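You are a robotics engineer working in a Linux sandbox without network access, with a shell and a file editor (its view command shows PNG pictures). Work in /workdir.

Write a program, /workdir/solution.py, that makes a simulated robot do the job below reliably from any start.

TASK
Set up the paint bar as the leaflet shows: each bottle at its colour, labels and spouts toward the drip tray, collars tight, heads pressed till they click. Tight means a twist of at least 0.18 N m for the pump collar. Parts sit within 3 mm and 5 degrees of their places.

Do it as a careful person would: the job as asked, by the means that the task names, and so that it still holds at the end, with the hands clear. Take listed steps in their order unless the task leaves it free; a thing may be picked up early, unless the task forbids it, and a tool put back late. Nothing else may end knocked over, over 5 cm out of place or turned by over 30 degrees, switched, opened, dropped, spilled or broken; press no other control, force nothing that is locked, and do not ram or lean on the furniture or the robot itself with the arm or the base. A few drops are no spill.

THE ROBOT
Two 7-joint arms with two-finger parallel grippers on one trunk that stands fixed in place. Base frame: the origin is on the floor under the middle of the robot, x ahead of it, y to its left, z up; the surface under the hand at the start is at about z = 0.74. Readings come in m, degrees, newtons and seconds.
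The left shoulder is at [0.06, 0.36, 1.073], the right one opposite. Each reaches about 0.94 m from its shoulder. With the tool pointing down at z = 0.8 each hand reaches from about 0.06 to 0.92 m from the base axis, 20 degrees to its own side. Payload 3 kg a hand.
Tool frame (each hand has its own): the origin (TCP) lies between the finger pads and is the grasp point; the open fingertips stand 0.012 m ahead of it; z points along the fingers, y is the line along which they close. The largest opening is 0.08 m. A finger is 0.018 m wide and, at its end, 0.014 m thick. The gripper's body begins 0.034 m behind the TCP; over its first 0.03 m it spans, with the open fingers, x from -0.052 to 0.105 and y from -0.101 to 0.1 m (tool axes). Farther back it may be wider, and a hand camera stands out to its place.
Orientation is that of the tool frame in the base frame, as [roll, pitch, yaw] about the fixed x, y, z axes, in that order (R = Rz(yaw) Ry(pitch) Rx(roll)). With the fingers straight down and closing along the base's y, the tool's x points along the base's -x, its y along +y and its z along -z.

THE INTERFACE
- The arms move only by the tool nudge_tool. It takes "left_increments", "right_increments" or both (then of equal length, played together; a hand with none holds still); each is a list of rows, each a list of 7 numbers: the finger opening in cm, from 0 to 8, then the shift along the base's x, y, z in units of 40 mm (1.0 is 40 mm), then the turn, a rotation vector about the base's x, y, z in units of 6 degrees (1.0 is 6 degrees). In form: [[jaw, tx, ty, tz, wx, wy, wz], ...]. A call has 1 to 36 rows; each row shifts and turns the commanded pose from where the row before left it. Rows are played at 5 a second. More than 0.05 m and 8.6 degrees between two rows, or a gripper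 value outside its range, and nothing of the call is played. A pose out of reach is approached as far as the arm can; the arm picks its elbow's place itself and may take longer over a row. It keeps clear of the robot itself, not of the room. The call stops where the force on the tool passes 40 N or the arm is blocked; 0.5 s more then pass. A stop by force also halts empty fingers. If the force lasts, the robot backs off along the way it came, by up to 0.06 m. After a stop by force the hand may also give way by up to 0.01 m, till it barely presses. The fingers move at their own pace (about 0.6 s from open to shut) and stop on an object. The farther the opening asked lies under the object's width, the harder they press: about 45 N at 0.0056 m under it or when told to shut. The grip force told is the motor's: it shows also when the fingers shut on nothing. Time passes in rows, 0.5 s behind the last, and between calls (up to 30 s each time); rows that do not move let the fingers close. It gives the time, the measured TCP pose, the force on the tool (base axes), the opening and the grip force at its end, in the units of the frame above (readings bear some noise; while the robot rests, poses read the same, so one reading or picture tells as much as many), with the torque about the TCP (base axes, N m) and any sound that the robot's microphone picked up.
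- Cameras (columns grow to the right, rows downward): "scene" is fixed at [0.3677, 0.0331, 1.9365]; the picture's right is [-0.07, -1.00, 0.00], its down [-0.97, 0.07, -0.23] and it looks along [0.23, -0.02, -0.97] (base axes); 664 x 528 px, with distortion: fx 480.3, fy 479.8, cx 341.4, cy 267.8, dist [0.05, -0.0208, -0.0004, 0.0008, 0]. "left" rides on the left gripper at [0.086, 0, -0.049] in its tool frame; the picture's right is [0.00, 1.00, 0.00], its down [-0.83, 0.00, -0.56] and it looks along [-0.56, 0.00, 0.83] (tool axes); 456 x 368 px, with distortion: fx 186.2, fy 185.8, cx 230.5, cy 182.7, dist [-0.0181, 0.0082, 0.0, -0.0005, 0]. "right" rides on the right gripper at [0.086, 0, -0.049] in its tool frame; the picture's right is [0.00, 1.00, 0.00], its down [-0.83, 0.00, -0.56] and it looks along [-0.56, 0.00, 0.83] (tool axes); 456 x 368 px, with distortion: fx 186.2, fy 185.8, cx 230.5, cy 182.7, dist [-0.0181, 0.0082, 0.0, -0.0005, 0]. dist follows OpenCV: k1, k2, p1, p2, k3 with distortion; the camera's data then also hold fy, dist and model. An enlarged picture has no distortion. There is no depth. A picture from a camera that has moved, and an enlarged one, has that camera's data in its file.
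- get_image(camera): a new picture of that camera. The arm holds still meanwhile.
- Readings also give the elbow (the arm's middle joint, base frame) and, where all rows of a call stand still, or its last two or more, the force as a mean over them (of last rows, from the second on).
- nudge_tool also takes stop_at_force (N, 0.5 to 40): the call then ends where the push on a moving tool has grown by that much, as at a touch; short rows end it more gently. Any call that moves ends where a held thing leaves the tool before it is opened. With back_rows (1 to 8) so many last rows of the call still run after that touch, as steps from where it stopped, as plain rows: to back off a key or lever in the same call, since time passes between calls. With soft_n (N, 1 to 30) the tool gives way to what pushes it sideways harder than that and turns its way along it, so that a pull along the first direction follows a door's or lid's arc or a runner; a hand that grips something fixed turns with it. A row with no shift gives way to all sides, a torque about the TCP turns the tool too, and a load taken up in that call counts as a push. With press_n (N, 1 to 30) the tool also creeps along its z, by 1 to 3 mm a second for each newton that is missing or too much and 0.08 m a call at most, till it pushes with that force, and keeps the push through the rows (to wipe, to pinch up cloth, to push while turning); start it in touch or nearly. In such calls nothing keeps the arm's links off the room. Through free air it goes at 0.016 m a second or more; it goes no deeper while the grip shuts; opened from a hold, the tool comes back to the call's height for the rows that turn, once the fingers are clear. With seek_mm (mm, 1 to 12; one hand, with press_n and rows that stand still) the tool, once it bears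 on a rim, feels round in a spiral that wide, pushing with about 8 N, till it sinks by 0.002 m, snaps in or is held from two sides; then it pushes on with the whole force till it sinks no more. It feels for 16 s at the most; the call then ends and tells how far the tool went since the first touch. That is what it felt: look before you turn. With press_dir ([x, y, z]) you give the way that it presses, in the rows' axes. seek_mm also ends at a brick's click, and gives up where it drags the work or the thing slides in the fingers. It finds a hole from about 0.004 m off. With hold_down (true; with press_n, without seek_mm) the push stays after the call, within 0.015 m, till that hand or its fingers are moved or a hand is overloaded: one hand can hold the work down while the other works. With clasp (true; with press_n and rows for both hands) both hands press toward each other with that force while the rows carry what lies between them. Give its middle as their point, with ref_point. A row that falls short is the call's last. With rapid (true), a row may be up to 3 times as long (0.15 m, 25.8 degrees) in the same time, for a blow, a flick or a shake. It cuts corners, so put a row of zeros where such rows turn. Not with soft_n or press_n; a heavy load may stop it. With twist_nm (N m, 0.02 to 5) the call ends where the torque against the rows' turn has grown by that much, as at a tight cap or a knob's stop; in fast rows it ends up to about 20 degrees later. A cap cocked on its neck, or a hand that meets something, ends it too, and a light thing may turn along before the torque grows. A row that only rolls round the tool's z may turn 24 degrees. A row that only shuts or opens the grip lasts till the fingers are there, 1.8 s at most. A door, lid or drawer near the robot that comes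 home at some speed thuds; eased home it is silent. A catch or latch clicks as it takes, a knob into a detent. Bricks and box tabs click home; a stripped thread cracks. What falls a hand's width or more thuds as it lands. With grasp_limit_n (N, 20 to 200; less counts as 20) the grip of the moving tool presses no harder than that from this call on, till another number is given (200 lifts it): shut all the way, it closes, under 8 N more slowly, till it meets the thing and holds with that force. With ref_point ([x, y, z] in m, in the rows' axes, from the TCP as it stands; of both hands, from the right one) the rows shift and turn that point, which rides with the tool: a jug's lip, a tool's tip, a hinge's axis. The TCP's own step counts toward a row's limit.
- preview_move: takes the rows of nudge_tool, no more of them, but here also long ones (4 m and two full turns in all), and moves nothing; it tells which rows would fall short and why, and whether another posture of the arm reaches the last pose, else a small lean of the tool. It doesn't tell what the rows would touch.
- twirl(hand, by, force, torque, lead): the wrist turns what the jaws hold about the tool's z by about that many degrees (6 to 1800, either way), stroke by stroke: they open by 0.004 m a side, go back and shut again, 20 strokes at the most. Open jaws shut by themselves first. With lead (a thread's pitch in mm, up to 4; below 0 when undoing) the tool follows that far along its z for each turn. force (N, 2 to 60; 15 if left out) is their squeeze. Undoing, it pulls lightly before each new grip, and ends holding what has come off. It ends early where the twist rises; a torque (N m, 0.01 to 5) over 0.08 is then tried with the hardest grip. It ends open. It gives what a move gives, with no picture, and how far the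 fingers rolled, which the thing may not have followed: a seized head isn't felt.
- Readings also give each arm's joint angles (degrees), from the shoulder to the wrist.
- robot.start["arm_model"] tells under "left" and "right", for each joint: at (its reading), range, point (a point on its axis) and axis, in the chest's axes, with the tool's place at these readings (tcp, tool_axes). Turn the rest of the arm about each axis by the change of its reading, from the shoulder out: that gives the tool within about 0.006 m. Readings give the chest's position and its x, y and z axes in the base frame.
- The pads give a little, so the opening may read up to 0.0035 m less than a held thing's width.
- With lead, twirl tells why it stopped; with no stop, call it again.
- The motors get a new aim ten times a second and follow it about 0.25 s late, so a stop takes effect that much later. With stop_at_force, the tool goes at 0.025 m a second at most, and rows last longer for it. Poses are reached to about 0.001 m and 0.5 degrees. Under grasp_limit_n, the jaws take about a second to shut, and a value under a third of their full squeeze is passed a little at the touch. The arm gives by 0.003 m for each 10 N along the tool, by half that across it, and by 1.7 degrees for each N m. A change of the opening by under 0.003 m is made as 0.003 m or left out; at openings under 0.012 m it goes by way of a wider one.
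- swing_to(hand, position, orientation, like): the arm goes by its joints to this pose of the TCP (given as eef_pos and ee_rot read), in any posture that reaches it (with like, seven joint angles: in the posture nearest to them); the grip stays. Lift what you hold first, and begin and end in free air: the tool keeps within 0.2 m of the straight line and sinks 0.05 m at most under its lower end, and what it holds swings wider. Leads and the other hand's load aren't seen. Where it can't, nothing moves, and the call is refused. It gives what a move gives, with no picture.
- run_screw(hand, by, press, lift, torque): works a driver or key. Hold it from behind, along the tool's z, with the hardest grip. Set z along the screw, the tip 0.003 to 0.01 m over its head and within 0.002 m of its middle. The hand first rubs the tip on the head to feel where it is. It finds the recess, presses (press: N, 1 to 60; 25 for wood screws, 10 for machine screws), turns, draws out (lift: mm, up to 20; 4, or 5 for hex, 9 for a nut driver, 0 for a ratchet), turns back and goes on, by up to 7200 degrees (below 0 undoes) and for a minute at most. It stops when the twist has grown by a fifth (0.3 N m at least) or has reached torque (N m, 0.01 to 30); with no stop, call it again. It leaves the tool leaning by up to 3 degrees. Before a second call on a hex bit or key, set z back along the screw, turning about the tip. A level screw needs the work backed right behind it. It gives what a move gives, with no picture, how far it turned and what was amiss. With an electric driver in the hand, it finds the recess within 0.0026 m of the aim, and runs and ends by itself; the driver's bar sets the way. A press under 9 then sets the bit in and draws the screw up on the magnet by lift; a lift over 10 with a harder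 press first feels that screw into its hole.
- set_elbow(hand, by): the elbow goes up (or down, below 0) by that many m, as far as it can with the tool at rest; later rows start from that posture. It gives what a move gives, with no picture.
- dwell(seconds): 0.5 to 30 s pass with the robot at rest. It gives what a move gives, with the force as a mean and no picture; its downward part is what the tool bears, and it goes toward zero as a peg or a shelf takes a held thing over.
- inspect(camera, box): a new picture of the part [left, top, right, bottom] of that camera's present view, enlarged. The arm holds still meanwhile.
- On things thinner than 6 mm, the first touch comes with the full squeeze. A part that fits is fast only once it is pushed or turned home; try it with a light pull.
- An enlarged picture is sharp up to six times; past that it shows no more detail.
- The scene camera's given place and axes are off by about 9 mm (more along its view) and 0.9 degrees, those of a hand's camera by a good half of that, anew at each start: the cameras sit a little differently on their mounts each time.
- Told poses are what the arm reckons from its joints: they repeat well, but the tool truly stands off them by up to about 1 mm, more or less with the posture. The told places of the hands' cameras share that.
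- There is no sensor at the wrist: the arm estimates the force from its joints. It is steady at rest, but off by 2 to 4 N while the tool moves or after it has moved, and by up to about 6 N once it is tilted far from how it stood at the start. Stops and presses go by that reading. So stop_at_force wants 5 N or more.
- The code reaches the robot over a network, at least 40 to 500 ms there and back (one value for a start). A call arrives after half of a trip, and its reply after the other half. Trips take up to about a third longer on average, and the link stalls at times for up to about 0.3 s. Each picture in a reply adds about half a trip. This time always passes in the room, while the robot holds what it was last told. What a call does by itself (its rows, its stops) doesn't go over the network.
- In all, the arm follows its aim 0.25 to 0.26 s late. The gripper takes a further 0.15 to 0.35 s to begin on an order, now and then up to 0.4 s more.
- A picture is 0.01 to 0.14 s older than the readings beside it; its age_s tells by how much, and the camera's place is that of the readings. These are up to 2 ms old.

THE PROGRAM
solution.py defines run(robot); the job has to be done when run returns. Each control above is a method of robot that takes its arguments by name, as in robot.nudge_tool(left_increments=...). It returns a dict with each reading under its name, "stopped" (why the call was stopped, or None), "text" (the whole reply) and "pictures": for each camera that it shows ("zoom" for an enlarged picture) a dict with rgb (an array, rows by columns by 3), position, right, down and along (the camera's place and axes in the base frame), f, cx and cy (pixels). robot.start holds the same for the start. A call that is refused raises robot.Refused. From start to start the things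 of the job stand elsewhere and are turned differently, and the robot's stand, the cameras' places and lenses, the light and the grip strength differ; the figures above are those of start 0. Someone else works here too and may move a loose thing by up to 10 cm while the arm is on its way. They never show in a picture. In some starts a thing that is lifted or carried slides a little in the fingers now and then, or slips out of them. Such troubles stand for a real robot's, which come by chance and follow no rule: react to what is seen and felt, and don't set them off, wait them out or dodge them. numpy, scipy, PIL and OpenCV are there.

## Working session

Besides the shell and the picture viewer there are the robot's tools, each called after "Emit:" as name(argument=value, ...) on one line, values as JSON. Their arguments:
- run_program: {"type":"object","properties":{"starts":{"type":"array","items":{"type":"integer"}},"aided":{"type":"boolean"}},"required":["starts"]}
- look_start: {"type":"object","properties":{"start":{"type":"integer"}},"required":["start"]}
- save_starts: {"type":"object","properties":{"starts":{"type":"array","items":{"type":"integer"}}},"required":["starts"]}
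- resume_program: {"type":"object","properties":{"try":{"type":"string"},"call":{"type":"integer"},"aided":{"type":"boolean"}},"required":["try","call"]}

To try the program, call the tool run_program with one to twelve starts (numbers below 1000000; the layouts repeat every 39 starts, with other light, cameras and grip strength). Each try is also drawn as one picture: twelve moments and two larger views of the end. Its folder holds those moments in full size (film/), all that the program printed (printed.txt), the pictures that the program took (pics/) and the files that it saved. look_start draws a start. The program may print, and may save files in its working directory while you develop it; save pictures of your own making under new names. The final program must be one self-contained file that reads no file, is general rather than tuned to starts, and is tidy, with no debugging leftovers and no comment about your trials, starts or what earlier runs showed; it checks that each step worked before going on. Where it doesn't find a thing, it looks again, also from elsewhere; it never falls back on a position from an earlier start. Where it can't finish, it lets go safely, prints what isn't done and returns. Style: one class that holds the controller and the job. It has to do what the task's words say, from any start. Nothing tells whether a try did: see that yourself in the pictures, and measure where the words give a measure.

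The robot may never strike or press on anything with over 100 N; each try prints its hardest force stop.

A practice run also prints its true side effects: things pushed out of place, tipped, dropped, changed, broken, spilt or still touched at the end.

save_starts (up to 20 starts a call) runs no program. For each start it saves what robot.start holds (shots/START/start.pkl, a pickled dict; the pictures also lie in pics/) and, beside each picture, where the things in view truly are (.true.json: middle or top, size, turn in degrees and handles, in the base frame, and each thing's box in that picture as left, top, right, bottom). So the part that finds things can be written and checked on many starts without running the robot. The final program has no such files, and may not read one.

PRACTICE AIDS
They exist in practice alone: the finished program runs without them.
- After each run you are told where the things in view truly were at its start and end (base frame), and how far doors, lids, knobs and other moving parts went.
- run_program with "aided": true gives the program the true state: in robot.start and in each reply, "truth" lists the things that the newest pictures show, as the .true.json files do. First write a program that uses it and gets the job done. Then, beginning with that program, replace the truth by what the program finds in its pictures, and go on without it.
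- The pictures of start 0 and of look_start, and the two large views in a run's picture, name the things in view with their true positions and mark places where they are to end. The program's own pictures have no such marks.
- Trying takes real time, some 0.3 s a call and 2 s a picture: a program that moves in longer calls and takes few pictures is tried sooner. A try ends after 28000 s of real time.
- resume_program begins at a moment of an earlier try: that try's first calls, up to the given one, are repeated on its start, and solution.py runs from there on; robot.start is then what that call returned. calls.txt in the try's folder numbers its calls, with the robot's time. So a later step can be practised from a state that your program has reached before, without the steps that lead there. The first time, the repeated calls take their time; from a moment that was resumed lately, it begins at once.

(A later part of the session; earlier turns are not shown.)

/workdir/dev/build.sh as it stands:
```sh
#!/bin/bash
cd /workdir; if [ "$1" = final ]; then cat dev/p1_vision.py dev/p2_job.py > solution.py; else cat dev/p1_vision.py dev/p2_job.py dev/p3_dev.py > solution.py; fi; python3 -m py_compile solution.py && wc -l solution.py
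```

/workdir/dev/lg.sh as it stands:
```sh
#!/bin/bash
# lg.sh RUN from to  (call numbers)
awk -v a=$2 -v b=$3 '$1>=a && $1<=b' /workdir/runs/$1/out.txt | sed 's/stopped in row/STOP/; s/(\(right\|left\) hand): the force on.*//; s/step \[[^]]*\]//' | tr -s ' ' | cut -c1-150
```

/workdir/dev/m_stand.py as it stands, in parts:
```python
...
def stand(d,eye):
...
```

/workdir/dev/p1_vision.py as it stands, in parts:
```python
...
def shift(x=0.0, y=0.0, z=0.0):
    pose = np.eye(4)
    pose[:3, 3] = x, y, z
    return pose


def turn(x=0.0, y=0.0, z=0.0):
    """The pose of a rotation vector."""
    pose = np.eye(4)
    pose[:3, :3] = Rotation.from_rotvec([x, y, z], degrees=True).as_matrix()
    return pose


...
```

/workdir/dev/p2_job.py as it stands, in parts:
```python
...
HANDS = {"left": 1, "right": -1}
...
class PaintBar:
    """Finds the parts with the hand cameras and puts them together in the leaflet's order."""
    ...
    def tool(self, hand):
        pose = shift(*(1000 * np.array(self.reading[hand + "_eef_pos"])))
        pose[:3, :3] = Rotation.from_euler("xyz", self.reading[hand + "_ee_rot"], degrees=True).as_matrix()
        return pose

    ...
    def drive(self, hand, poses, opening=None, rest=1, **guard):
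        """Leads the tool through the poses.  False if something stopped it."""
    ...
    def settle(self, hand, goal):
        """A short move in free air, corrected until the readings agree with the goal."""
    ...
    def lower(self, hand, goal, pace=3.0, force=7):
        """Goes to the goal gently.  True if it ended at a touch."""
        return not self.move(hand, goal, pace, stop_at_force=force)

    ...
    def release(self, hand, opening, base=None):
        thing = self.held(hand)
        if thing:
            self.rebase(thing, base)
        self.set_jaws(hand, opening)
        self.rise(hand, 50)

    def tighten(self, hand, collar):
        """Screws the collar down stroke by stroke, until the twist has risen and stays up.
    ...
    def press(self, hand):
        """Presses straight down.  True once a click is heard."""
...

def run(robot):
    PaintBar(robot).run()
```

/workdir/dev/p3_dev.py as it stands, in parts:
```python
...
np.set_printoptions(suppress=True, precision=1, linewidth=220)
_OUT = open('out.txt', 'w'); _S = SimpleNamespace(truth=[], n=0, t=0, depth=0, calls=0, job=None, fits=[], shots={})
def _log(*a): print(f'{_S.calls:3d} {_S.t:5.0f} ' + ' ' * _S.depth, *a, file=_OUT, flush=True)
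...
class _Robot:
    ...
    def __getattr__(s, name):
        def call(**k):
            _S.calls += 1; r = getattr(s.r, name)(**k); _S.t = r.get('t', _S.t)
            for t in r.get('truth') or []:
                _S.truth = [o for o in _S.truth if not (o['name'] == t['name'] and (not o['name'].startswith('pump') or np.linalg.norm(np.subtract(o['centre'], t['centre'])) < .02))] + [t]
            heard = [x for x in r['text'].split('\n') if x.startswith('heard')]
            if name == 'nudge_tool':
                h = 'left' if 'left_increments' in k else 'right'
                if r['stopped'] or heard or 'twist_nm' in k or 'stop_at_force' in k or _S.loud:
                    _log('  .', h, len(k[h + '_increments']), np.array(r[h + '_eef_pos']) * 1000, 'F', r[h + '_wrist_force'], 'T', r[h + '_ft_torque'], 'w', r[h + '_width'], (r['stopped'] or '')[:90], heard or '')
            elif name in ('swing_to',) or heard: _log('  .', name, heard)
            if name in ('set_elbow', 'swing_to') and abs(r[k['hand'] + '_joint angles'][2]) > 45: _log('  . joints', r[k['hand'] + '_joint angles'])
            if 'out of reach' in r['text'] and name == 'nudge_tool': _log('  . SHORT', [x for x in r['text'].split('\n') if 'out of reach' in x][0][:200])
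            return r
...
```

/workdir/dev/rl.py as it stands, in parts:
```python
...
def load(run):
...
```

```bash
cd /workdir && dev/lg.sh 019_start15 735 767 | cut -c1-150; dev/lg.sh 019_start17 765 794 | cut -c1-150
```

```text
738 1305 . right 3 [538.8 198.7 927.2] F [-0.8, 0.4, -1.7] T [-0.05, 0.07, -0.03] w 0.0257 
739 1307 . right 7 [538.5 199.2 922.4] F [-1.1, -0.7, 2.3] T [0.01, 0.05, 0.09] w 0.0257 
744 1314 fit#130 stand n2 q 0.77/0.68 at [559.5 120.6 740. ] -49.4 err [-0.5 -0.4 -0. ] dyaw 0.6 tilt 0.2/0
748 1322 fit#131 barrel n2 q 0.88/0.70 at [539.4 198.3 864.8] -49.4 err [ 0.4 -0.8 1.3] tilt 0.3/0
750 1325 fit#132 head n1 q 0.94/0.51 at [539. 198. 925.6] -49.6 err [ 0.1 -0.1 -0. ] dyaw 0.4 tilt 0.9/1
750 1325 hold moved [-0.1 0.1 0.5 -0.7 0.5 -0.9]
751 1325 fit#133 stand n1 q 0.72/0.50 at [559.9 120.2 740. ] -49.2 err [-0.2 -0.8 0. ] dyaw 0.8 tilt 0.1/0
751 1325 fit#134 stand n3 q 0.77/0.70 at [559.5 120.4 740. ] -49.3 err [-0.5 -0.7 -0. ] dyaw 0.7 tilt 0.2/0
752 1325 fit#135 barrel n1 q 0.69/0.40 at [538.6 198. 864.7] -49.3 err [-0.4 -1. 1.2] tilt 0.3/0
752 1325 fit#136 barrel n3 q 0.87/0.76 at [539.4 198.4 864.1] -49.3 err [ 0.5 -0.8 0.6] tilt 0.6/0
756 1330 . right 3 [539.4 197.5 927.1] F [0.6, -0.4, 0.1] T [-0.05, 0.22, 0.06] w 0.0257 
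757 1332 . right 7 [538.8 198.8 920.7] F [-1.2, -0.7, 4.5] T [0.08, 0.1, 0.1] w 0.0257 
763 1341 fit#137 stand n2 q 0.71/0.65 at [559.9 120.9 740. ] -49.6 err [-0.2 -0.1 -0. ] dyaw 0.4 tilt 0.2/0
767 1349 fit#138 barrel n2 q 0.41/0.25 at [541.8 188.5 865.4] -49.8 err [ 2.7 -10.9 1.9] tilt 1.1/0
767 1349 survey
767 1671 fit#145 head n2 q 0.69/0.53 at [ 712. -142.2 759.7] -85.2 err [-0.1 0.8 -0.6] dyaw 0.8 tilt 0.6/1
767 1671 take head14 plan(right cost 1.7 at [ 0. 0. 23.9] head 90 lean 12 yaw 0)
770 1680 fit#146 head n1 q 0.80/0.55 at [ 711.5 -142.5 759.6] -85.2 err [-0.6 0.4 -0.6] dyaw 0.8 tilt 0.6/1
770 1680 fit#147 head n3 q 0.75/0.59 at [ 711.1 -142.5 759.5] -85.3 err [-0.7 0.5 -0.2] dyaw 0.7 tilt 0.6/1
774 1687 . right 6 [ 711.3 -142.5 783.8] F [-1.1, 0.0, 1.7] T [0.14, -0.19, -0.19] w 0.0458 
776 1691 put head14 right 0
778 1698 fit#148 head n1 q 0.85/0.46 at [471.5 56.8 921.9] 77.2 err [ 0.9 1.3 -0.2] dyaw 0.2 tilt 0.3/2
778 1698 hold moved [ 0.1 0.4 -0.1 -0. 0.1 0.6]
779 1698 fit#149 stand n1 q 0.79/0.63 at [520.6 119.9 739.8] 77.4 err [-0.3 0.9 -0.2] dyaw 0.4 tilt 0.0/0
779 1698 fit#150 stand n10 q 0.71/0.67 at [520.7 119.3 739.7] 77.1 err [-0.3 0.3 -0.3] dyaw 0.1 tilt 0.0/0
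780 1698 fit#151 barrel n1 q 0.78/0.32 at [471.5 55.8 862.5] -42.9 err [ 0.6 0.9 -1. ] tilt 0.5/0
780 1698 fit#152 barrel n3 q 0.80/0.69 at [471.4 55.9 862.5] -43.0 err [ 0.6 0.8 -1. ] tilt 0.4/0
784 1706 . right 3 [471.4 55.6 926.6] F [-0.8, -0.2, 2.5] T [0.12, -0.39, -0.11] w 0.0255 
785 1709 . right 7 [471.9 55.7 921.1] F [-1.3, -0.8, 8.0] T [-0.11, -0.35, -0.07] w 0.0255 
790 1719 fit#153 stand n2 q 0.72/0.67 at [520.4 119.4 739.9] 77.4 err [-0.6 0.4 -0.1] dyaw 0.4 tilt 0.0/0
794 1728 fit#154 barrel n2 q 0.18/0.20 at [459. 61.9 862.2] -42.7 err [-11.9 6.8 -1.3] tilt 0.5/0
794 1728 survey
```

```bash
cd /workdir && dev/lg.sh 019_start5 118 186 | cut -c1-140; echo; dev/lg.sh 019_start9 68 92 | cut -c1-140
```

```text
122 230 put tray3 left 180
124 237 fit#20 tray n1 q 1.00/0.35 at [603.2 -7.5 777.3] 102.7 err [-0.9 1.5 0.3] dyaw -0.3 tilt 0.3/0
124 237 hold moved [ 0.1 -0. 0.1 -0.1 -0.2 -0.1]
125 237 fit#21 stand n1 q 0.84/0.63 at [638.9 0.1 739.9] -76.9 err [-0. 0.2 -0.1] dyaw 0.1 tilt 0.1/0
125 237 fit#22 stand n3 q 0.88/0.82 at [638.6 0.3 740.1] -76.9 err [-0.4 0.4 0.1] dyaw 0.1 tilt 0.2/0
129 242 . left 4 [581. -14.5 774.7] F [-2.2, -1.1, 4.1] T [-0.02, -0.08, 0.1] w 0.0022 
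130 244 . left 8 [581. -14.2 772.8] F [-1.1, 0.3, 1.0] T [-0.1, -0.09, -0.07] w 0.0022 STOP 6 
132 248 check_seat left tray3 180
136 254 fit#23 tray n2 q 0.77/0.71 at [606.1 -11.8 750.1] 103.3 err [ 0.1 -1.8 -2.9] dyaw 0.3 tilt 0.0/2
136 254 !! the tray doesn't sit right
136 254 install tray3 
140 261 fit#24 stand n2 q 0.95/0.92 at [638.4 0.2 740.2] -77.0 err [-0.6 0.3 0.2] dyaw 0.0 tilt 0.2/0
144 269 fit#25 tray n2 q 0.82/0.74 at [606.1 -11.9 749.9] 103.3 err [ 0.1 -1.9 -3.1] dyaw 0.3 tilt 0.0/2
144 269 take tray3 plan(left cost 2.4 at [ 0. 24.4 20. ] head 180 lean 0 yaw 180)
146 275 fit#26 tray n1 q 0.68/0.35 at [606.8 -11.7 750. ] 103.8 err [ 0.8 -1.7 -3. ] dyaw 0.8 tilt 0.1/2
146 275 fit#27 tray n3 q 0.87/0.58 at [605.5 -11.3 752. ] 103.3 err [-0.5 -1.3 -1. ] dyaw 0.3 tilt 0.0/2
148 278 . left 4 [582. -16.8 772.3] F [-0.5, 0.1, 0.6] T [-0.01, -0.1, 0.03] w 0.0175 
150 281 put tray3 left 180
152 285 fit#28 tray n1 q 1.00/0.35 at [604.6 -7.9 777.1] 103.2 err [ 0.5 -1.7 -0.9] dyaw 0.2 tilt 1.1/2
152 285 hold moved [ 0.5 -0.2 0.3 -0.9 -0.6 0. ]
153 285 fit#29 stand n1 q 0.95/0.75 at [639. 0.3 740.1] -77.0 err [-1. 0.3 0.1] dyaw -0.0 tilt 0.2/0
153 285 fit#30 stand n3 q 0.85/0.78 at [638.5 0.2 740.4] -77.0 err [-1.5 0.3 0.4] dyaw 0.0 tilt 0.2/0
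157 291 . left 4 [580.5 -12.9 775.3] F [-0.7, -1.0, 2.7] T [0.26, -0.05, -0.03] w 0.0022 
158 292 . left 8 [580.2 -13. 772.3] F [-1.5, 0.4, 1.9] T [0.08, -0.14, -0.03] w 0.0022 STOP 5 
160 296 check_seat left tray3 180
164 302 fit#31 tray n2 q 0.86/0.83 at [603.2 -5.2 751.8] 102.2 err [-0.8 0.8 -1.2] dyaw -0.8 tilt 0.0/2
164 302 !! the tray doesn't sit right
164 302 install tray3 
168 309 fit#32 stand n2 q 0.85/0.78 at [638.6 0.3 739.8] -76.9 err [-1.3 0.3 -0.2] dyaw 0.1 tilt 0.2/0
172 317 fit#33 tray n2 q 0.93/0.88 at [603. -5.3 751.6] 102.4 err [-1. 0.7 -1.4] dyaw -0.6 tilt 0.0/2
172 317 take tray3 plan(left cost 1.3 at [ 0. 24.4 20. ] head 180 lean 0 yaw 180)
174 322 fit#34 tray n1 q 0.74/0.37 at [603. -5.2 751.7] 102.7 err [-1. 0.8 -1.3] dyaw -0.3 tilt 0.0/2
174 322 fit#35 tray n3 q 0.89/0.86 at [603. -5.3 751.9] 102.5 err [-1. 0.7 -1.1] dyaw -0.5 tilt 0.0/2
178 328 . left 4 [579.3 -10.8 771.1] F [-0.2, -0.2, 1.3] T [0.11, -0.09, 0.05] w 0.0175 
181 333 put tray3 left 180
183 336 fit#36 tray n1 q 1.00/0.35 at [603. -7.2 776.1] 103.1 err [-1. 0.6 -0.9] dyaw 0.1 tilt 1.6/2
183 336 hold moved [-0.3 0.6 0.4 1.6 -0.1 0.3]
184 336 fit#37 stand n1 q 0.79/0.69 at [638.9 0. 739.8] -77.0 err [-1.1 0. -0.2] dyaw 0.0 tilt 0.1/0
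184 336 fit#38 stand n3 q 0.82/0.77 at [638.7 0.2 739.8] -76.9 err [-1.3 0.3 -0.2] dyaw 0.1 tilt 0.1/0

 68 144 put tray3 left 0
 70 151 fit#16 tray n1 q 0.96/0.35 at [525.8 -0. 773.5] -5.8 err [-0.1 -1.8 -1.5] dyaw 1.2 tilt 1.6/1
 70 151 hold moved [-0. 0.7 -3.7 -1.6 0.4 0.5]
 71 151 fit#17 stand n1 q 0.89/0.72 at [528.3 35.4 740. ] -6.0 err [-0.7 0.4 0. ] dyaw 0.0 tilt 0.1/0
 71 151 fit#18 stand n3 q 0.89/0.87 at [528.3 35.4 740.1] -6.0 err [-0.7 0.4 0.1] dyaw -0.0 tilt 0.0/0
 75 157 . left 4 [419. 10.3 775.9] F [1.2, -0.6, -0.4] T [0.01, 0.21, 0.0] w 0.0024 
 76 158 . left 9 [419.3 10.2 775.6] F [0.5, 0.2, 1.5] T [-0.08, 0.05, 0.01] w 0.0024 STOP 4 
 78 162 check_seat left tray3 0
 82 169 fit#19 tray n2 q 0.82/0.75 at [525.7 2.4 750.2] -6.2 err [-0.3 3.4 0.2] dyaw -0.2 tilt 0.0/0
 82 169 !! the tray doesn't sit right
 82 169 install tray3 
 89 185 fit#20 stand n2 q 0.89/0.83 at [528.3 35.3 740.1] -5.6 err [-0.7 0.3 0.1] dyaw 0.4 tilt 0.0/0
```

```bash
cd /workdir && dev/lg.sh 019_start16 150 215 | cut -c1-140; echo; dev/lg.sh 019_start6 505 556 | cut -c1-140; sed -n '/^ *54[5-9]/p' runs/019_start6/calls.txt | cut -c1-200
```

```text
151 279 . left 6 [706.9 435.4 762.6] F [0.0, -0.4, 0.3] T [0.18, -0.06, -0.07] w 0.02 
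155 285 put grate4 left 0
157 291 fit#28 grate n1 q 0.94/0.72 at [569.5 83.9 785.8] 121.0 err [ 0.6 -0.1 0.3] dyaw 0.0 tilt 0.6/0
157 291 hold moved [ 0.2 0.2 -0.1 0.1 0.6 -0.1]
158 291 fit#29 stand n1 q 0.76/0.64 at [600.5 100.8 740.1] -58.0 err [0.4 0.8 0.1] dyaw 0.0 tilt 0.1/0
158 291 fit#30 stand n4 q 0.80/0.72 at [600. 100.6 740.2] -57.8 err [0. 0.6 0.2] dyaw 0.2 tilt 0.0/0
159 291 fit#31 tray n1 q 0.79/0.22 at [568.5 83.4 750.3] 121.2 err [ 0.5 0.4 -2.7] dyaw -1.8 tilt 0.1/2
159 291 fit#32 tray n1 q 0.85/0.42 at [568.2 83.7 750.3] 121.3 err [ 0.3 0.7 -2.7] dyaw -1.7 tilt 0.1/2
159 291 fit#33 tray n3 q 0.65/0.58 at [568.9 83.1 750.3] 121.3 err [ 0.9 0.1 -2.7] dyaw -1.7 tilt 0.0/2
163 298 . left 6 [549. 114.8 781.6] F [2.0, -2.1, 2.4] T [0.43, 0.18, 0.14] w 0.0037 
164 299 . left 8 [549. 114.7 781.7] F [1.0, -1.7, 2.0] T [0.29, 0.07, 0.04] w 0.0037 STOP 3 
166 302 check_seat left grate4 0
170 309 fit#34 grate n2 q 0.75/0.60 at [570. 80.4 755.8] 120.3 err [ 2. -2.6 -1.7] dyaw -0.7 tilt 0.0/2
170 309 !! the grate doesn't sit right
170 309 install grate4 
173 316 . swing_to []
178 326 fit#35 tray n2 q 0.65/0.60 at [568.4 83.4 749.8] 121.7 err [ 0.4 0.4 -3.2] dyaw -0.3 tilt 0.0/2
182 336 fit#36 grate n2 q 0.83/0.77 at [563. 91.8 755.2] 120.7 err [-5. 8.8 -2.3] dyaw -0.3 tilt 0.0/2
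182 336 take grate4 plan(right cost 0.0 at [37. 0. 23.] head -90 lean 0 yaw 0)
184 341 fit#37 grate n1 q 0.75/0.68 at [563.6 91.3 755.2] 121.0 err [-4.4 8.3 -2.3] dyaw -0.0 tilt 0.1/2
184 341 fit#38 grate n3 q 0.75/0.72 at [563.2 92. 754.9] 120.8 err [-4.8 9. -2.6] dyaw -0.2 tilt 0.0/2
188 346 . right 6 [544.8 124.2 795.4] F [-1.9, -0.8, 1.3] T [-0.07, -0.15, 0.09] w 0.0205 STOP 3 
188 346 !! the fingers met something above the grate
190 350 install grate4 
195 364 fit#39 tray n2 q 0.77/0.63 at [569.5 84.6 751.5] 122.4 err [ 1.5 1.6 -1.5] dyaw 0.4 tilt 0.0/2
199 373 fit#40 grate n2 q 0.80/0.66 at [567.2 85. 757.2] 121.3 err [-0.8 2. -0.3] dyaw 0.3 tilt 0.0/2
199 373 take grate4 plan(left cost 0.0 at [-37. 0. 23.] head -90 lean 0 yaw 0)
201 378 fit#41 grate n1 q 0.70/0.58 at [566.4 84.8 757.4] 121.0 err [-1.6 1.8 -0.1] dyaw 0.0 tilt 0.2/2
201 378 fit#42 grate n3 q 0.69/0.59 at [567.1 85. 757.2] 121.3 err [-0.9 2. -0.3] dyaw 0.3 tilt 0.0/2
203 382 . left 6 [586.7 53.1 780.2] F [-0.7, -0.7, -0.1] T [0.23, -0.16, 0.17] w 0.02 
208 388 put grate4 left 0
210 392 fit#43 grate n1 q 0.88/0.66 at [569.3 84.9 787.9] 122.7 err [ 0.4 -0.1 0.4] dyaw 0.7 tilt 0.6/0
210 392 hold moved [-0.1 0.4 -0.6 0. 0.6 0.3]
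211 392 fit#44 stand n1 q 0.79/0.61 at [600.2 100.4 740.5] -57.8 err [0.1 0.3 0.5] dyaw 0.2 tilt 0.2/0
211 392 fit#45 stand n5 q 0.81/0.74 at [600. 100.6 740.2] -57.8 err [0. 0.6 0.2] dyaw 0.2 tilt 0.0/0
212 392 fit#46 tray n1 q 0.58/0.31 at [569.3 84.4 751.6] 121.9 err [ 2.3 -0.6 -1.4] dyaw -0.1 tilt 0.0/2
212 392 fit#47 tray n3 q 0.71/0.63 at [569.5 84.6 751.4] 122.1 err [ 2.5 -0.4 -1.6] dyaw 0.1 tilt 0.0/2
215 397 . left 6 [588.1 53.3 782.1] F [0.0, -1.6, 0.5] T [0.32, 0.11, 0.08] w 0.0037 

506 932 . right 17 [516.9 -28.2 882. ] F [-1.0, -1.5, 2.7] T [-0.01, -0.15, 0.31] w 0.0343 
507 933 . right 8 [517.2 -28.2 880.9] F [-1.3, -0.4, -1.6] T [-0.11, -0.26, 0.24] w 0.034 STOP 5 
507 933 tighten right collar9
549 1012 !! the arm falls short of its goal
549 1012 twists 20 36 2 19 9 35 10 29 -7 2 26 21 6 29 9 19 19 24 8 11 12 11 6 34
551 1016 install collar9 
556 1031 fit#107 barrel n2 q 0.47/0.38 at [523. -23. 863.5] -59.8 err [6.9 6.1 0. ] tilt 0.5/0
556 1031 survey
545 1008.0 s nudge_tool
546 1008.8 s nudge_tool
547 1010.0 s nudge_tool
548 1011.1 s nudge_tool
549 1012.1 s nudge_tool
```

```bash
cd /workdir && cat > dev/moves.py <<'EOF'
import pickle,sys,glob,numpy as np
np.set_printoptions(suppress=True,precision=0)
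for d in sorted(glob.glob(f'/workdir/runs/{sys.argv[1]}_start*'), key=lambda d:int(d.split('start')[1])):
    shots=pickle.load(open(d+'/fits.pkl','rb'))[1]; last={}
    for c in sorted(shots):
        for t in shots[c]['truth']:
            if t['name'].startswith('pump'): continue
            p=np.array(t['centre'])*1000
            if t['name'] in last and np.linalg.norm(p-last[t['name']][0])>5 and abs(p[2]-last[t['name']][0][2])<2 and p[2]<800 and not ('stand' in t['name'] and c<85): print(d.split('start')[1],t['name'],'calls',last[t['name']][1],c,last[t['name']][0],p,last[t['name']][2],t['yaw'],'tool',shots[c]['tool'][:3,3])
            last[t['name']]=(p,c,t['yaw'])
EOF
python3 dev/moves.py 019; dev/lg.sh 019_start6 470 506 | cut -c1-140
```

```text
5 steel grate calls 203 206 [693. 347. 752.] [740. 374. 752.] 103.0 100.0 tool [702. 312. 807.]
6 paint bar stand calls 502 554 [500.   0. 761.] [530. -10. 761.] -150.0 -136.0 tool [487. -39. 970.]
6 drip tray calls 502 554 [482.  31. 758.] [506.  15. 758.] -150.0 -136.0 tool [487. -39. 970.]
6 steel grate calls 502 554 [481.  32. 766.] [506.  13. 766.] 30.0 44.0 tool [487. -39. 970.]
17 drip tray calls 112 126 [804. 383. 748.] [778. 348. 748.] -84.0 -86.0 tool [530. 133. 967.]
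472 873 twists 13 30 10 11 14 6 9 21 11 -4 21 19 15 17 14 11 10 21 15 11 10 26 12 9 22 19 5 10 1 33 23 2 14 18 -8 21 18 42 62 45 30
474 876 check_seat right collar8 180
479 885 fit#97 collar n2 q 0.82/0.77 at [580.3 7.4 852.4] 30.3 err [ 0.3 -0.6 0.9] tilt 0.0/0
479 885 install collar9 
483 893 fit#98 barrel n2 q 0.88/0.77 at [517.3 -29. 863.5] -59.7 err [ 0.2 -0. 0. ] tilt 0.1/0
487 901 fit#99 collar n2 q 0.79/0.72 at [ 646.5 -405.9 739.7] -0.0 err [0.4 0. 0.2] tilt 1.0/0
487 901 take collar9 plan(right cost 3.8 at [ 0. 0. 19.] head -0 lean 0 yaw 180)
489 906 fit#100 collar n1 q 0.88/0.73 at [ 646.4 -406.3 739.6] 0.0 err [ 0.3 -0.4 0.1] tilt 0.9/0
489 906 fit#101 collar n3 q 0.79/0.73 at [ 646.5 -406.5 739.4] 0.0 err [ 0.4 -0.3 -0.1] tilt 1.5/0
493 911 . right 5 [ 646.3 -405.5 758.7] F [-0.5, 0.1, -3.4] T [-0.29, -0.09, 0.13] w 0.0521 
498 918 put collar9 right 180
500 923 fit#102 collar n1 q 1.00/0.77 at [516.8 -27.7 923.6] 30.3 err [ 0.9 0.2 -0.9] tilt 0.8/1
500 923 hold moved [0.3 0.2 0.4 0.8 0.5 0. ]
501 923 fit#103 stand n1 q 0.97/0.84 at [499.9 0.8 739.7] -149.8 err [-0.1 0.8 -0.3] dyaw 0.2 tilt 0.1/0
501 923 fit#104 stand n8 q 0.78/0.74 at [500.4 0.9 739.8] -149.8 err [ 0.3 0.9 -0.2] dyaw 0.2 tilt 0.1/0
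502 923 fit#105 barrel n1 q 0.95/0.72 at [517.2 -28.8 863.7] -59.8 err [0.1 0.2 0.2] tilt 0.1/0
502 923 fit#106 barrel n3 q 0.90/0.80 at [517.2 -29. 863.6] -59.8 err [0.1 0. 0.1] tilt 0.2/0
506 932 . right 17 [516.9 -28.2 882. ] F [-1.0, -1.5, 2.7] T [-0.01, -0.15, 0.31] w 0.0343 
```

```bash
cd /workdir && python3 - <<'EOF'
p='dev/p3_dev.py'; s=open(p).read()
s=s.replace("_S = SimpleNamespace(truth=[],","_S = SimpleNamespace(all=[], states={}, truth=[],")
s=s.replace("""            heard = [x""","""            _S.all.append(dict(call=_S.calls, name=name, args=k, truth=r.get('truth'), **{kk: v for kk, v in r.items() if kk not in ('pictures', 'truth', 'args', 'name')}))
            heard = [x""")
a=s.index('def run(robot):')
s=s[:a]+'''_persist = PaintBar.persist
def _persist2(self, step, *a):
    shots = [t.shots for t in self.things]
    for t in self.things: t.shots = []
    _S.states[_S.calls] = _pickle.dumps({k: v for k, v in vars(self).items() if k not in ('robot', 'reading', 'lenses')})
    for t, sh in zip(self.things, shots): t.shots = sh
    return _persist(self, step, *a)
PaintBar.persist = _persist2
_STATE = None
def _job(robot):
    if 'arm_model' not in robot.start or not all(h in (robot.start.get('pictures') or {}) for h in HANDS):
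        st = dict(robot.start); st['pictures'] = {}
        for h in HANDS: r = robot.get_image(camera=h); st['pictures'][h] = r['pictures'][h]
        st.setdefault('chest position', [0, 0, 1.073]); st.setdefault('arm_model', {h: {'point': [[.06, .36 * HANDS[h], 0]]} for h in HANDS})
        rb = _Robot(robot); rb.start = st
    else: rb = _Robot(robot)
    job = PaintBar(rb)
    if _STATE: vars(job).update(_pickle.loads(_STATE))
    return job
def _main(job): job.run()
def run(robot):
    t0 = _time.time(); job = _job(robot)
    try: _main(job)
    except Exception: _log(_tb.format_exc()); raise
    finally: _pickle.dump((_S.fits, _S.shots), open('fits.pkl', 'wb')); _pickle.dump((_S.all, _S.states), open('all.pkl', 'wb')); _log('end; real', round(_time.time() - t0), 'cpu', round(_time.process_time()))
'''
open(p,'w').write(s)
EOF
cat > dev/e1.py <<'EOF'
def _main(job):
    job.stand.pose = shift(500.4, .9, 740) @ turn(z=-149.8)
    b = job.barrels[1]; b.base = None; b.pose = shift(517.2, -29, 863.6)
    c = job.collars[1]; c.base = b; c.pose = shift(z=-4.5)
    job.openings['right'] = 0
    job.tighten('right', c)
EOF
cat dev/p1_vision.py dev/p2_job.py dev/p3_dev.py dev/e1.py > solution.py
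```

```text
(no output)
```

Emit:
resume_program(try="019_start6", call=507, aided=true)

```text
start 6: the program ran to its end; ended at 1061 s after 72 calls; force stops 0; side effects: pb collar2 is still touched; picture: runs/020_start6/film.png
truly, at the start (base frame, m): paint bar stand middle [0.753, 0.008, 0.761], turned -180.0 degrees; square yellow paint bottle middle [0.614, 0.184, 0.796], turned 58.0 degrees; pump barrel middle [0.806, -0.13, 0.813], turned -83.0 degrees; square blue paint bottle middle [0.61, 0.371, 0.796], turned -116.0 degrees; pump barrel middle [0.815, -0.199, 0.813], turned -83.0 degrees; square green paint bottle middle [0.766, 0.198, 0.796], turned -146.0 degrees; pump barrel middle [0.824, -0.269, 0.813], turned -83.0 degrees; drip tray middle [0.766, 0.42, 0.748], turned -89.0 degrees; steel grate middle [0.478, 0.519, 0.752], turned 20.0 degrees; pump collar middle [0.617, -0.135, 0.754], turned 19.0 degrees; pump head middle [0.702, -0.143, 0.774], turned -83.0 degrees; pump collar middle [0.543, -0.249, 0.748], turned -167.0 degrees; pump head middle [0.711, -0.212, 0.774], turned -83.0 degrees; pump collar middle [0.646, -0.406, 0.748], turned 32.0 degrees; pump head middle [0.719, -0.282, 0.774], turned -83.0 degrees; drying board middle [0.723, -0.211, 0.788], turned -83.0 degrees
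truly, at the end (base frame, m): paint bar stand middle [0.5, 0.0, 0.761], turned -150.0 degrees; square yellow paint bottle middle [0.581, 0.007, 0.808], turned -150.0 degrees; pump barrel middle [0.581, 0.007, 0.841], turned -61.0 degrees; square blue paint bottle middle [0.517, -0.03, 0.809], turned -150.0 degrees; pump barrel middle [0.517, -0.029, 0.842], turned -11.0 degrees; square green paint bottle middle [0.453, -0.067, 0.808], turned -150.0 degrees; pump barrel middle [0.454, -0.067, 0.841], turned -58.0 degrees; drip tray middle [0.482, 0.031, 0.758], turned -150.0 degrees; steel grate middle [0.481, 0.032, 0.766], turned 30.0 degrees; pump collar middle [0.616, -0.135, 0.754], turned 20.0 degrees; pump head middle [0.702, -0.143, 0.774], turned -83.0 degrees; pump collar middle [0.581, 0.007, 0.86], turned 32.0 degrees; pump head middle [0.711, -0.212, 0.774], turned -83.0 degrees; pump collar middle [0.517, -0.03, 0.861], turned -133.0 degrees; drying board middle [0.723, -0.211, 0.788], turned -83.0 degrees
```

```bash
cd /workdir && cat > dev/al.py <<'EOF'
import pickle,sys,numpy as np
np.set_printoptions(suppress=True,precision=1,linewidth=200)
A=pickle.load(open(f'/workdir/runs/{sys.argv[1]}/all.pkl','rb'))[0]; a,b=int(sys.argv[2]),int(sys.argv[3]); names=sys.argv[4:]
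for r in A:
    if a<=r['call']<=b and r['name'] not in('inspect','get_image'):
        k=r['args']; h=k.get('hand') or ('left' if 'left_increments' in k else 'right')
        tr=[f"{t['name'][:12]}{np.array(t['centre'])*1000}/{t['yaw']}/{t['tilt']}" for t in r['truth'] or [] if any(n in t['name'] for n in names if n!='J') and np.linalg.norm(np.subtract(t['centre'],r[h+'_eef_pos'])[:2])<.06]
        print(r['call'],f"{r['t']:.0f}",h[0],len(k.get(h+'_increments',[])),np.array(r[h+'_eef_pos'])*1000,np.array(r[h+'_ee_rot']),'F',np.array(r[h+'_wrist_force']).round(0),'Tz',r[h+'_ft_torque'][2],'w',round(r[h+'_width']*1000,1),*([np.array(r[h+'_joint angles']).round(0)] if 'J' in names else []),(r['stopped'] or '')[:60],*[x for x in r['text'].split('\n') if x.startswith('heard')],*tr)
EOF
python3 dev/al.py 020_start6 1 80 J | awk 'NR<=22 || NR%3==0' | tr -s ' ' | cut -c1-150; tail -3 runs/020_start6/out.txt
```

```text
1 935 r 3 [517.3 -28.1 881.2] [-179.5 0. -149.7] F [-1. -0. -2.] Tz 0.24 w 44.0 [ 35. 19. 1. 124. -1. 37. 7.] 
2 941 r 26 [517. -28. 876.4] [179.8 -0.1 44.9] F [-1. -0. -2.] Tz 0.01 w 44.0 [ 4. 23. 32. 124. -20. 38. -175.] 
3 942 r 2 [517. -29.8 877.3] [-179.6 0.3 44.8] F [-1. -1. -2.] Tz 0.31 w 44.0 [ 3. 23. 32. 124. -19. 39. -176.] 
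4 943 r 2 [517.2 -29.1 877.3] [179.9 -0.1 45.3] F [-2. -1. -1.] Tz 0.34 w 44.0 [ 4. 23. 32. 124. -20. 38. -176.] 
5 944 r 2 [517.2 -29. 877.3] [179.9 -0.1 44.8] F [-2. -0. -1.] Tz 0.4 w 44.0 [ 4. 23. 32. 124. -20. 38. -176.] 
6 946 r 3 [517.2 -29.1 877.3] [179.9 -0.1 44.8] F [-1. -0. -0.] Tz 0.39 w 33.5 [ 4. 23. 32. 124. -20. 38. -176.] 
7 948 r 5 [517.1 -29. 877.1] [180. -0.1 21. ] F [-0. -1. 0.] Tz -0.03 w 33.5 [ 8. 22. 28. 124. -17. 38. -154.] 
8 949 r 5 [517.2 -29. 876.9] [-180. 0.2 -3. ] F [-0. -2. 1.] Tz 0.15 w 33.5 [ 11. 21. 25. 124. -14. 38. -131.] 
9 951 r 5 [517.2 -29. 876.9] [180. 0.2 -27.1] F [ 0. -2. 1.] Tz 0.19 w 33.5 [ 15. 21. 21. 124. -12. 37. -109.] 
10 952 r 5 [517.2 -29.1 876.7] [179.9 -0.1 -51.1] F [-2. -1. 2.] Tz 0.22 w 33.5 [ 19. 20. 17. 124. -10. 37. -86.] 
11 954 r 5 [517.2 -29.1 876.5] [179.9 -0.1 -75.2] F [-3. -2. 3.] Tz -0.02 w 33.5 [ 22. 20. 13. 124. -8. 37. -64.] 
12 956 r 5 [517.4 -29. 876.1] [-179.9 0. -99.1] F [ 0. -0. 3.] Tz 0.23 w 33.5 [ 26. 20. 10. 124. -6. 36. -41.] 
13 957 r 5 [517.3 -29. 875.9] [-180. 0.1 -123. ] F [-2. -1. 5.] Tz 0.31 w 33.5 [ 30. 20. 6. 124. -4. 36. -19.] 
14 959 r 5 [517.3 -28.9 875.7] [ 180. 0.1 -146.9] F [-1. -2. 4.] Tz 0.32 w 33.5 [ 33. 19. 3. 124. -2. 36. 4.] 
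15 961 r 5 [517.1 -28.8 875.6] [-179.9 0. -171.4] F [-1. -1. 1.] Tz 0.05 w 33.5 [ 40. 20. -4. 124. 2. 36. 26.] 
16 962 r 4 [517.1 -28.8 875.4] [180. 0. 165.2] F [-1. -1. 7.] Tz 0.11 w 33.5 [ 43. 20. -7. 124. 4. 36. 48.] 
17 964 r 5 [517.1 -28.7 875.2] [-180. 0. 140.7] F [-3. -3. 7.] Tz 0.21 w 33.5 [ 47. 20. -11. 124. 6. 36. 71.] 
18 965 r 4 [517. -28.7 874.8] [179.9 -0.1 116.6] F [-0. 1. 6.] Tz 0.04 w 33.5 [ 50. 20. -14. 124. 8. 36. 94.] 
19 967 r 3 [516.9 -28.8 874.8] [-180. -0.1 116.6] F [-1. 1. -1.] Tz 0.07 w 44.6 [ 50. 20. -14. 124. 8. 36. 94.] 
20 975 r 36 [516.9 -29.7 871.8] [180. -0.3 37.2] F [-2. -0. -2.] Tz 0.08 w 44.6 [ 3. 23. 32. 124. -20. 37. -167.] 
21 976 r 2 [516.8 -29.4 872. ] [180. -0.3 44.9] F [-1. 0. -1.] Tz 0.01 w 44.6 [ 2. 24. 34. 124. -22. 38. -174.] 
22 977 r 2 [517.6 -28.7 873.8] [-180. 0.2 45.4] F [-0. -1. -2.] Tz 0.37 w 44.6 [ 2. 24. 34. 123. -21. 39. -175.] 
24 979 r 2 [517.6 -28.5 875. ] [-180. 0.2 44.9] F [-0. -1. -2.] Tz 0.13 w 44.6 [ 2. 24. 34. 123. -21. 39. -174.] 
27 984 r 5 [517.1 -29.3 874.6] [-179.8 -0.2 -3.2] F [1. 1. 2.] Tz 0.1 w 34.3 [ 10. 22. 26. 124. -16. 37. -130.] 
30 989 r 4 [516.8 -29.5 874. ] [-179.9 -0.1 -75.1] F [-1. -2. 3.] Tz 0.18 w 34.3 [ 21. 20. 15. 124. -9. 36. -63.] 
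33 994 r 5 [517.2 -28.9 873.7] [-180. 0.2 -147.2] F [-2. -2. 6.] Tz 0.1 w 34.3 [ 34. 20. 2. 124. -1. 36. 4.] 
36 998 r 4 [517.1 -28.6 872.7] [-179.9 -0.2 140.9] F [-4. -1. 8.] Tz 0.35 w 34.3 [ 45. 20. -9. 124. 6. 36. 71.] 
39 1010 r 36 [518.1 -29.2 871.9] [179.9 0.1 44.7] F [ 0. 0. -1.] Tz 0.17 w 44.3 [ 1. 24. 35. 123. -23. 38. -173.] 
42 1012 r 2 [517.5 -28.7 875. ] [179.9 0.1 44.9] F [ 1. -0. -2.] Tz 0.1 w 44.3 [ 0. 24. 35. 123. -22. 39. -174.] 
45 1017 r 5 [517.2 -29. 874.5] [-179.8 -0.1 21.1] F [-1. -1. 2.] Tz 0.11 w 33.5 [ 4. 23. 32. 124. -19. 38. -152.] 
48 1022 r 5 [517. -28.6 873.9] [-180. 0. -51.4] F [-2. 0. 1.] Tz 0.16 w 33.5 [ 16. 21. 20. 124. -12. 37. -85.] 
51 1027 r 5 [517.1 -29.3 873.2] [-179.9 0.2 -122.9] F [1. 2. 2.] Tz 0.24 w 33.5 [ 27. 20. 9. 124. -5. 36. -18.] 
54 1031 r 5 [517.3 -29.1 872.6] [179.9 0. 164.8] F [ 1. -1. 1.] Tz 0.22 w 33.5 [ 40. 20. -4. 124. 3. 36. 49.] 
57 1036 r 3 [517.1 -29.2 872.2] [179.9 0.1 116.9] F [ 1. -1. -2.] Tz 0.22 w 44.3 [ 48. 20. -12. 124. 7. 36. 94.] 
60 1046 r 2 [517.7 -29. 874.4] [-179.9 0.1 45.1] F [-1. -0. -1.] Tz 0.23 w 44.3 [ 0. 24. 36. 123. -22. 39. -174.] 
63 1050 r 3 [517.1 -28.6 875.5] [179.8 0.1 45. ] F [-0. -0. 2.] Tz 0.15 w 33.8 [ 0. 24. 36. 124. -23. 39. -174.] 
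66 1055 r 5 [517.4 -29.3 873.9] [-179.9 -0.2 -27.2] F [-2. 0. 4.] Tz 0.4 w 33.2 [ 12. 22. 24. 124. -14. 37. -107.] 
69 1060 r 5 [517.1 -28.7 872.9] [-179.9 -0.1 -98.8] F [-0. -1. -0.] Tz 0.48 w 33.5 [ 23. 20. 13. 124. -8. 36. -40.] 
  0     0  tighten right collar9
 70  1061    twists -3 15 19 22 -2 23 31 32 5 11 21 4 8 10 -3 29 18 11 18 10 13 9 35 12 11 19 26 16 21 19 24 13 10 22 10 18 8 34 40 24 42 48
 70  1061  end; real 172 cpu 1
```

```bash
cd /workdir && dev/lg.sh 019_start6 556 640 | cut -c1-140 | grep -v -E "(leaflet|board|tray|grate) n"; echo; dev/lg.sh 019_start7 560 600 | cut -c1-140 | head -12;  dev/lg.sh 019_start7 705 760 | cut -c1-140 | grep -v -E "(leaflet|board|tray|grate|stand) n"
```

```text
556 1031 fit#107 barrel n2 q 0.47/0.38 at [523. -23. 863.5] -59.8 err [6.9 6.1 0. ] tilt 0.5/0
556 1031 survey
578 1070 fit#108 stand n8 q 0.40/0.39 at [509.6 -6.6 740. ] -149.3 err [-20.4 3.4 -0. ] dyaw -13.3 tilt 0.0/0
578 1070 fit#111 stand n8 q 0.12/0.03 at [ 442.4 -649.8 740. ] -0.1 err [ -87.6 -639.8 0. ] dyaw 135.9 tilt 0.0/0
578 1070 !! the left camera can't get a view of the barrel
578 1070 install collar9 
583 1083 fit#114 barrel n2 q 0.23/0.22 at [ 443.5 -606.8 863.8] 90.0 err [-380.4 -337.7 27.3] tilt 0.3/1
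583 1083 survey
605 1120 fit#115 stand n8 q 0.13/0.04 at [ 443.6 -650.3 740. ] -0.1 err [ -86.4 -640.3 0. ] dyaw 135.9 tilt 0.0/0
605 1120 fit#118 stand n8 q 0.12/0.05 at [ 452.7 -650.3 740. ] -0.1 err [ -77.3 -640.3 0. ] dyaw 135.9 tilt 0.0/0
609 1132 fit#121 barrel n2 q 0.22/0.21 at [ 455.4 -607.2 863.8] 90.0 err [-368.6 -338.1 27.3] tilt 0.2/1
609 1132 survey
632 1171 fit#122 stand n8 q 0.13/0.04 at [ 446.2 -650.1 740. ] -0.0 err [ -83.8 -640.1 0. ] dyaw 136.0 tilt 0.0/0
632 1171 fit#125 stand n8 q 0.11/0.03 at [ 446.1 -650.1 740. ] 0.0 err [ -83.9 -640.1 0. ] dyaw 136.0 tilt 0.0/0
636 1181 fit#128 barrel n2 q 0.11/0.08 at [ 459. -592.3 863.7] 90.0 err [-364.9 -323.4 27.2] tilt 0.5/1
636 1181 !! the barrel can't be found
636 1181 install collar9 
640 1188 fit#129 barrel n2 q 0.10/0.07 at [ 433.8 -596.7 863.8] 90.0 err [-390.1 -327.8 27.3] tilt 0.3/1
640 1188 survey

562 1164 fit#103 barrel n2 q 0.72/0.59 at [589.3 80.6 864.2] -76.4 err [ 0.3 -0.4 0.7] tilt 0.1/0
566 1173 fit#104 collar n2 q 0.85/0.78 at [ 484. -325.2 739.5] -0.0 err [-0. -0.3 0. ] tilt 1.0/0
566 1173 take collar10 plan(right cost 3.8 at [ 0. 0. 19.] head 150 lean 0 yaw 30)
568 1177 fit#105 collar n1 q 0.00/0.05 at [ 484. -325.2 739.5] -0.0 err [-0. -0.3 0. ] tilt 1.0/0
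568 1177 fit#106 collar n1 q 0.00/0.05 at [ 484. -325.2 739.5] -0.0 err [-0. -0.3 0. ] tilt 1.0/0
568 1177 !! the collar has moved
570 1181 install collar10 
574 1189 fit#107 barrel n2 q 0.94/0.88 at [589. 80.5 863.2] -76.3 err [ 0.1 -0.6 -0.3] tilt 0.2/0
578 1199 fit#108 collar n2 q 0.00/0.03 at [ 491.2 -315.6 745. ] 1.0 err [8.7 7.9 5.2] tilt 15.0/0
578 1199 survey
597 1239 fit#109 stand n8 q 0.79/0.76 at [524.7 30.4 740. ] 13.4 err [-0.3 -0.6 0. ] dyaw -0.6 tilt 0.0/0
597 1239 fit#110 board n8 q 0.76/0.72 at [ 786.1 -214.5 739.9] -99.2 err [-0.9 0.5 -0.1] dyaw -0.2 tilt 0.0/0
705 1452 fit#126 head n1 q 0.89/0.59 at [ 809.9 -148.1 759.6] -99.2 err [-0.9 -0.1 -0.6] dyaw -0.2 tilt 0.3/1
705 1452 fit#127 head n3 q 0.85/0.64 at [ 810.5 -148.3 759.2] -99.2 err [-0.4 -0.3 -1.2] dyaw -0.2 tilt 0.9/1
709 1459 . right 6 [ 811.1 -148. 783.2] F [-0.3, -1.3, 0.8] T [-0.2, -0.2, 0.05] w 0.0459 
713 1466 put head14 right 0
714 1467 . right 24 [ 809.9 -147.9 904.8] F [-0.2, -1.3, 0.3] T [-0.14, -0.12, -0.08] w 0.0 STOP 5 (right hand): the held thing left the too
714 1467 !! the head has slipped out of the fingers
716 1471 install head14 
720 1478 fit#128 barrel n2 q 0.98/0.89 at [445.5 46.4 863.2] -76.3 err [ 0.5 0.4 -0.3] tilt 0.1/0
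724 1487 fit#129 head n2 q 0.13/0.13 at [ 810.8 -146.3 740. ] -93.3 err [ -0.4 -0.9 -20.4] dyaw 5.7 tilt 0.9/1
724 1487 survey
727 1495 . swing_to []
750 1536 fit#133 head n8 q 0.28/0.20 at [ 802.2 -156.6 740. ] -98.9 err [ -8.7 -8.7 -20.4] dyaw 0.1 tilt 0.9/1
750 1536 fit#137 head n8 q 0.50/0.45 at [984.1 317.9 740. ] -102.5 err [173.7 467.3 -20. ] dyaw -3.5 tilt 0.0/1
750 1536 !! the right camera can't get a view of the head
750 1536 install head14 
754 1551 fit#138 barrel n2 q 0.98/0.89 at [445.3 46.5 864.3] -76.4 err [0.3 0.5 0.8] tilt 0.1/0
759 1561 fit#139 head n2 q 0.28/0.27 at [984.8 291.3 740.1] -87.5 err [173.8 434.2 -19.9] dyaw 11.5 tilt 0.0/1
759 1561 survey
```

```bash
cd /workdir && dev/lg.sh 019_start19 664 672 | cut -c1-140; sed -n '/^ *66[4-9]/p' runs/019_start19/calls.txt
cat > dev/e1.py <<'EOF'
def _main(job):
    h = 'right'; job.openings[h] = 0; _S.loud = True; T0 = job.tool(h); _log(T0[:3, 3])
    job.settle(h, shift(2, 1, 0) @ T0)
    job.lower(h, shift(z=-12) @ job.tool(h), 1.5)
    job.drive(h, [], rest=3, press_n=14, seek_mm=4, press_dir=[0, 0, -1]); _log(job.reading['text'][:900])
    job.press(h)
    job.release(h, 46)
EOF
cat dev/p1_vision.py dev/p2_job.py dev/p3_dev.py dev/e1.py > solution.py
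```

```text
664 1296 fit#118 stand n1 q 0.72/0.63 at [581.8 163.2 740. ] -82.4 err [-1.2 0.2 -0. ] dyaw -0.4 tilt 0.0/0
664 1296 fit#119 stand n10 q 0.77/0.73 at [582.3 163. 740. ] -82.2 err [-0.7 0. 0. ] dyaw -0.2 tilt 0.0/0
665 1296 fit#120 barrel n1 q 0.19/0.22 at [604.9 241.2 863.8] -82.2 err [-0.1 0.2 0.3] tilt 0.1/0
665 1296 fit#121 barrel n1 q 0.19/0.22 at [604.9 241.2 863.8] -82.2 err [-0.1 0.2 0.3] tilt 0.1/0
669 1303 . right 3 [606.2 242.3 928.6] F [-0.3, 0.9, -0.5] T [-0.07, -0.13, -0.03] w 0.0257 
670 1305 . right 7 [606. 242.8 928.4] F [0.5, 1.1, 1.0] T [-0.08, -0.03, -0.05] w 0.0257 STOP 6 
670 1305 press right
671 1306 . right 2 [605.9 242.4 928.3] F [1.4, 2.0, 3.4] T [-0.19, 0.01, -0.09] w 0.0257 
672 1307 . right 2 [606. 242.6 928.1] F [0.9, 1.1, 6.8] T [-0.21, 0.02, -0.09] w 0.0257 
664 1297.1 s inspect
665 1297.7 s inspect
666 1299.3 s nudge_tool
667 1300.4 s nudge_tool
668 1301.5 s nudge_tool
669 1302.8 s nudge_tool
```

Emit:
resume_program(try="019_start19", call=668, aided=true)

```text
start 19: the program ran to its end; ended at 1345 s after 23 calls; force stops 0; side effects: none; picture: runs/021_start19/film.png
truly, at the start (base frame, m): paint bar stand middle [0.583, 0.163, 0.761], turned -82.0 degrees; square yellow paint bottle middle [0.514, 0.407, 0.796], turned 146.0 degrees; pump barrel middle [0.828, -0.122, 0.813], turned -104.0 degrees; square blue paint bottle middle [0.602, 0.509, 0.796], turned 2.0 degrees; pump barrel middle [0.81, -0.19, 0.813], turned -104.0 degrees; square green paint bottle middle [0.606, 0.377, 0.796], turned 64.0 degrees; pump barrel middle [0.793, -0.257, 0.813], turned -104.0 degrees; drip tray middle [0.796, 0.51, 0.748], turned 73.0 degrees; steel grate middle [0.695, 0.428, 0.752],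 turned 93.0 degrees; pump collar middle [0.691, -0.032, 0.753], turned 173.0 degrees; pump head middle [0.726, -0.095, 0.774], turned -104.0 degrees; pump collar middle [0.455, -0.01, 0.748], turned 95.0 degrees; pump head middle [0.708, -0.163, 0.774], turned -104.0 degrees; pump collar middle [0.574, -0.23, 0.753], turned -166.0 degrees; pump head middle [0.691, -0.231, 0.774], turned -104.0 degrees; drying board middle [0.721, -0.166, 0.788], turned -104.0 degrees
truly, at the end (base frame, m): paint bar stand middle [0.583, 0.163, 0.761], turned -82.0 degrees; square yellow paint bottle middle [0.605, 0.241, 0.808], turned -82.0 degrees; pump barrel middle [0.605, 0.242, 0.841], turned -86.0 degrees; square blue paint bottle middle [0.616, 0.168, 0.808], turned -81.0 degrees; pump barrel middle [0.616, 0.168, 0.841], turned -56.0 degrees; square green paint bottle middle [0.627, 0.095, 0.808], turned -82.0 degrees; pump barrel middle [0.627, 0.095, 0.841], turned -81.0 degrees; drip tray middle [0.547, 0.158, 0.758], turned 98.0 degrees; steel grate middle [0.547, 0.158, 0.766], turned 98.0 degrees; pump collar middle [0.605, 0.241, 0.86], turned -8.0 degrees; pump head middle [0.583, 0.234, 0.916], turned -72.0 degrees; pump collar middle [0.627, 0.095, 0.86], turned -88.0 degrees; pump head middle [0.708, -0.163, 0.774], turned -104.0 degrees; pump collar middle [0.616, 0.168, 0.86], turned 38.0 degrees; pump head middle [0.691, -0.231, 0.774], turned -104.0 degrees; paint bar leaflet middle [0.964, 0.43, 0.873], turned -90.0 degrees
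```

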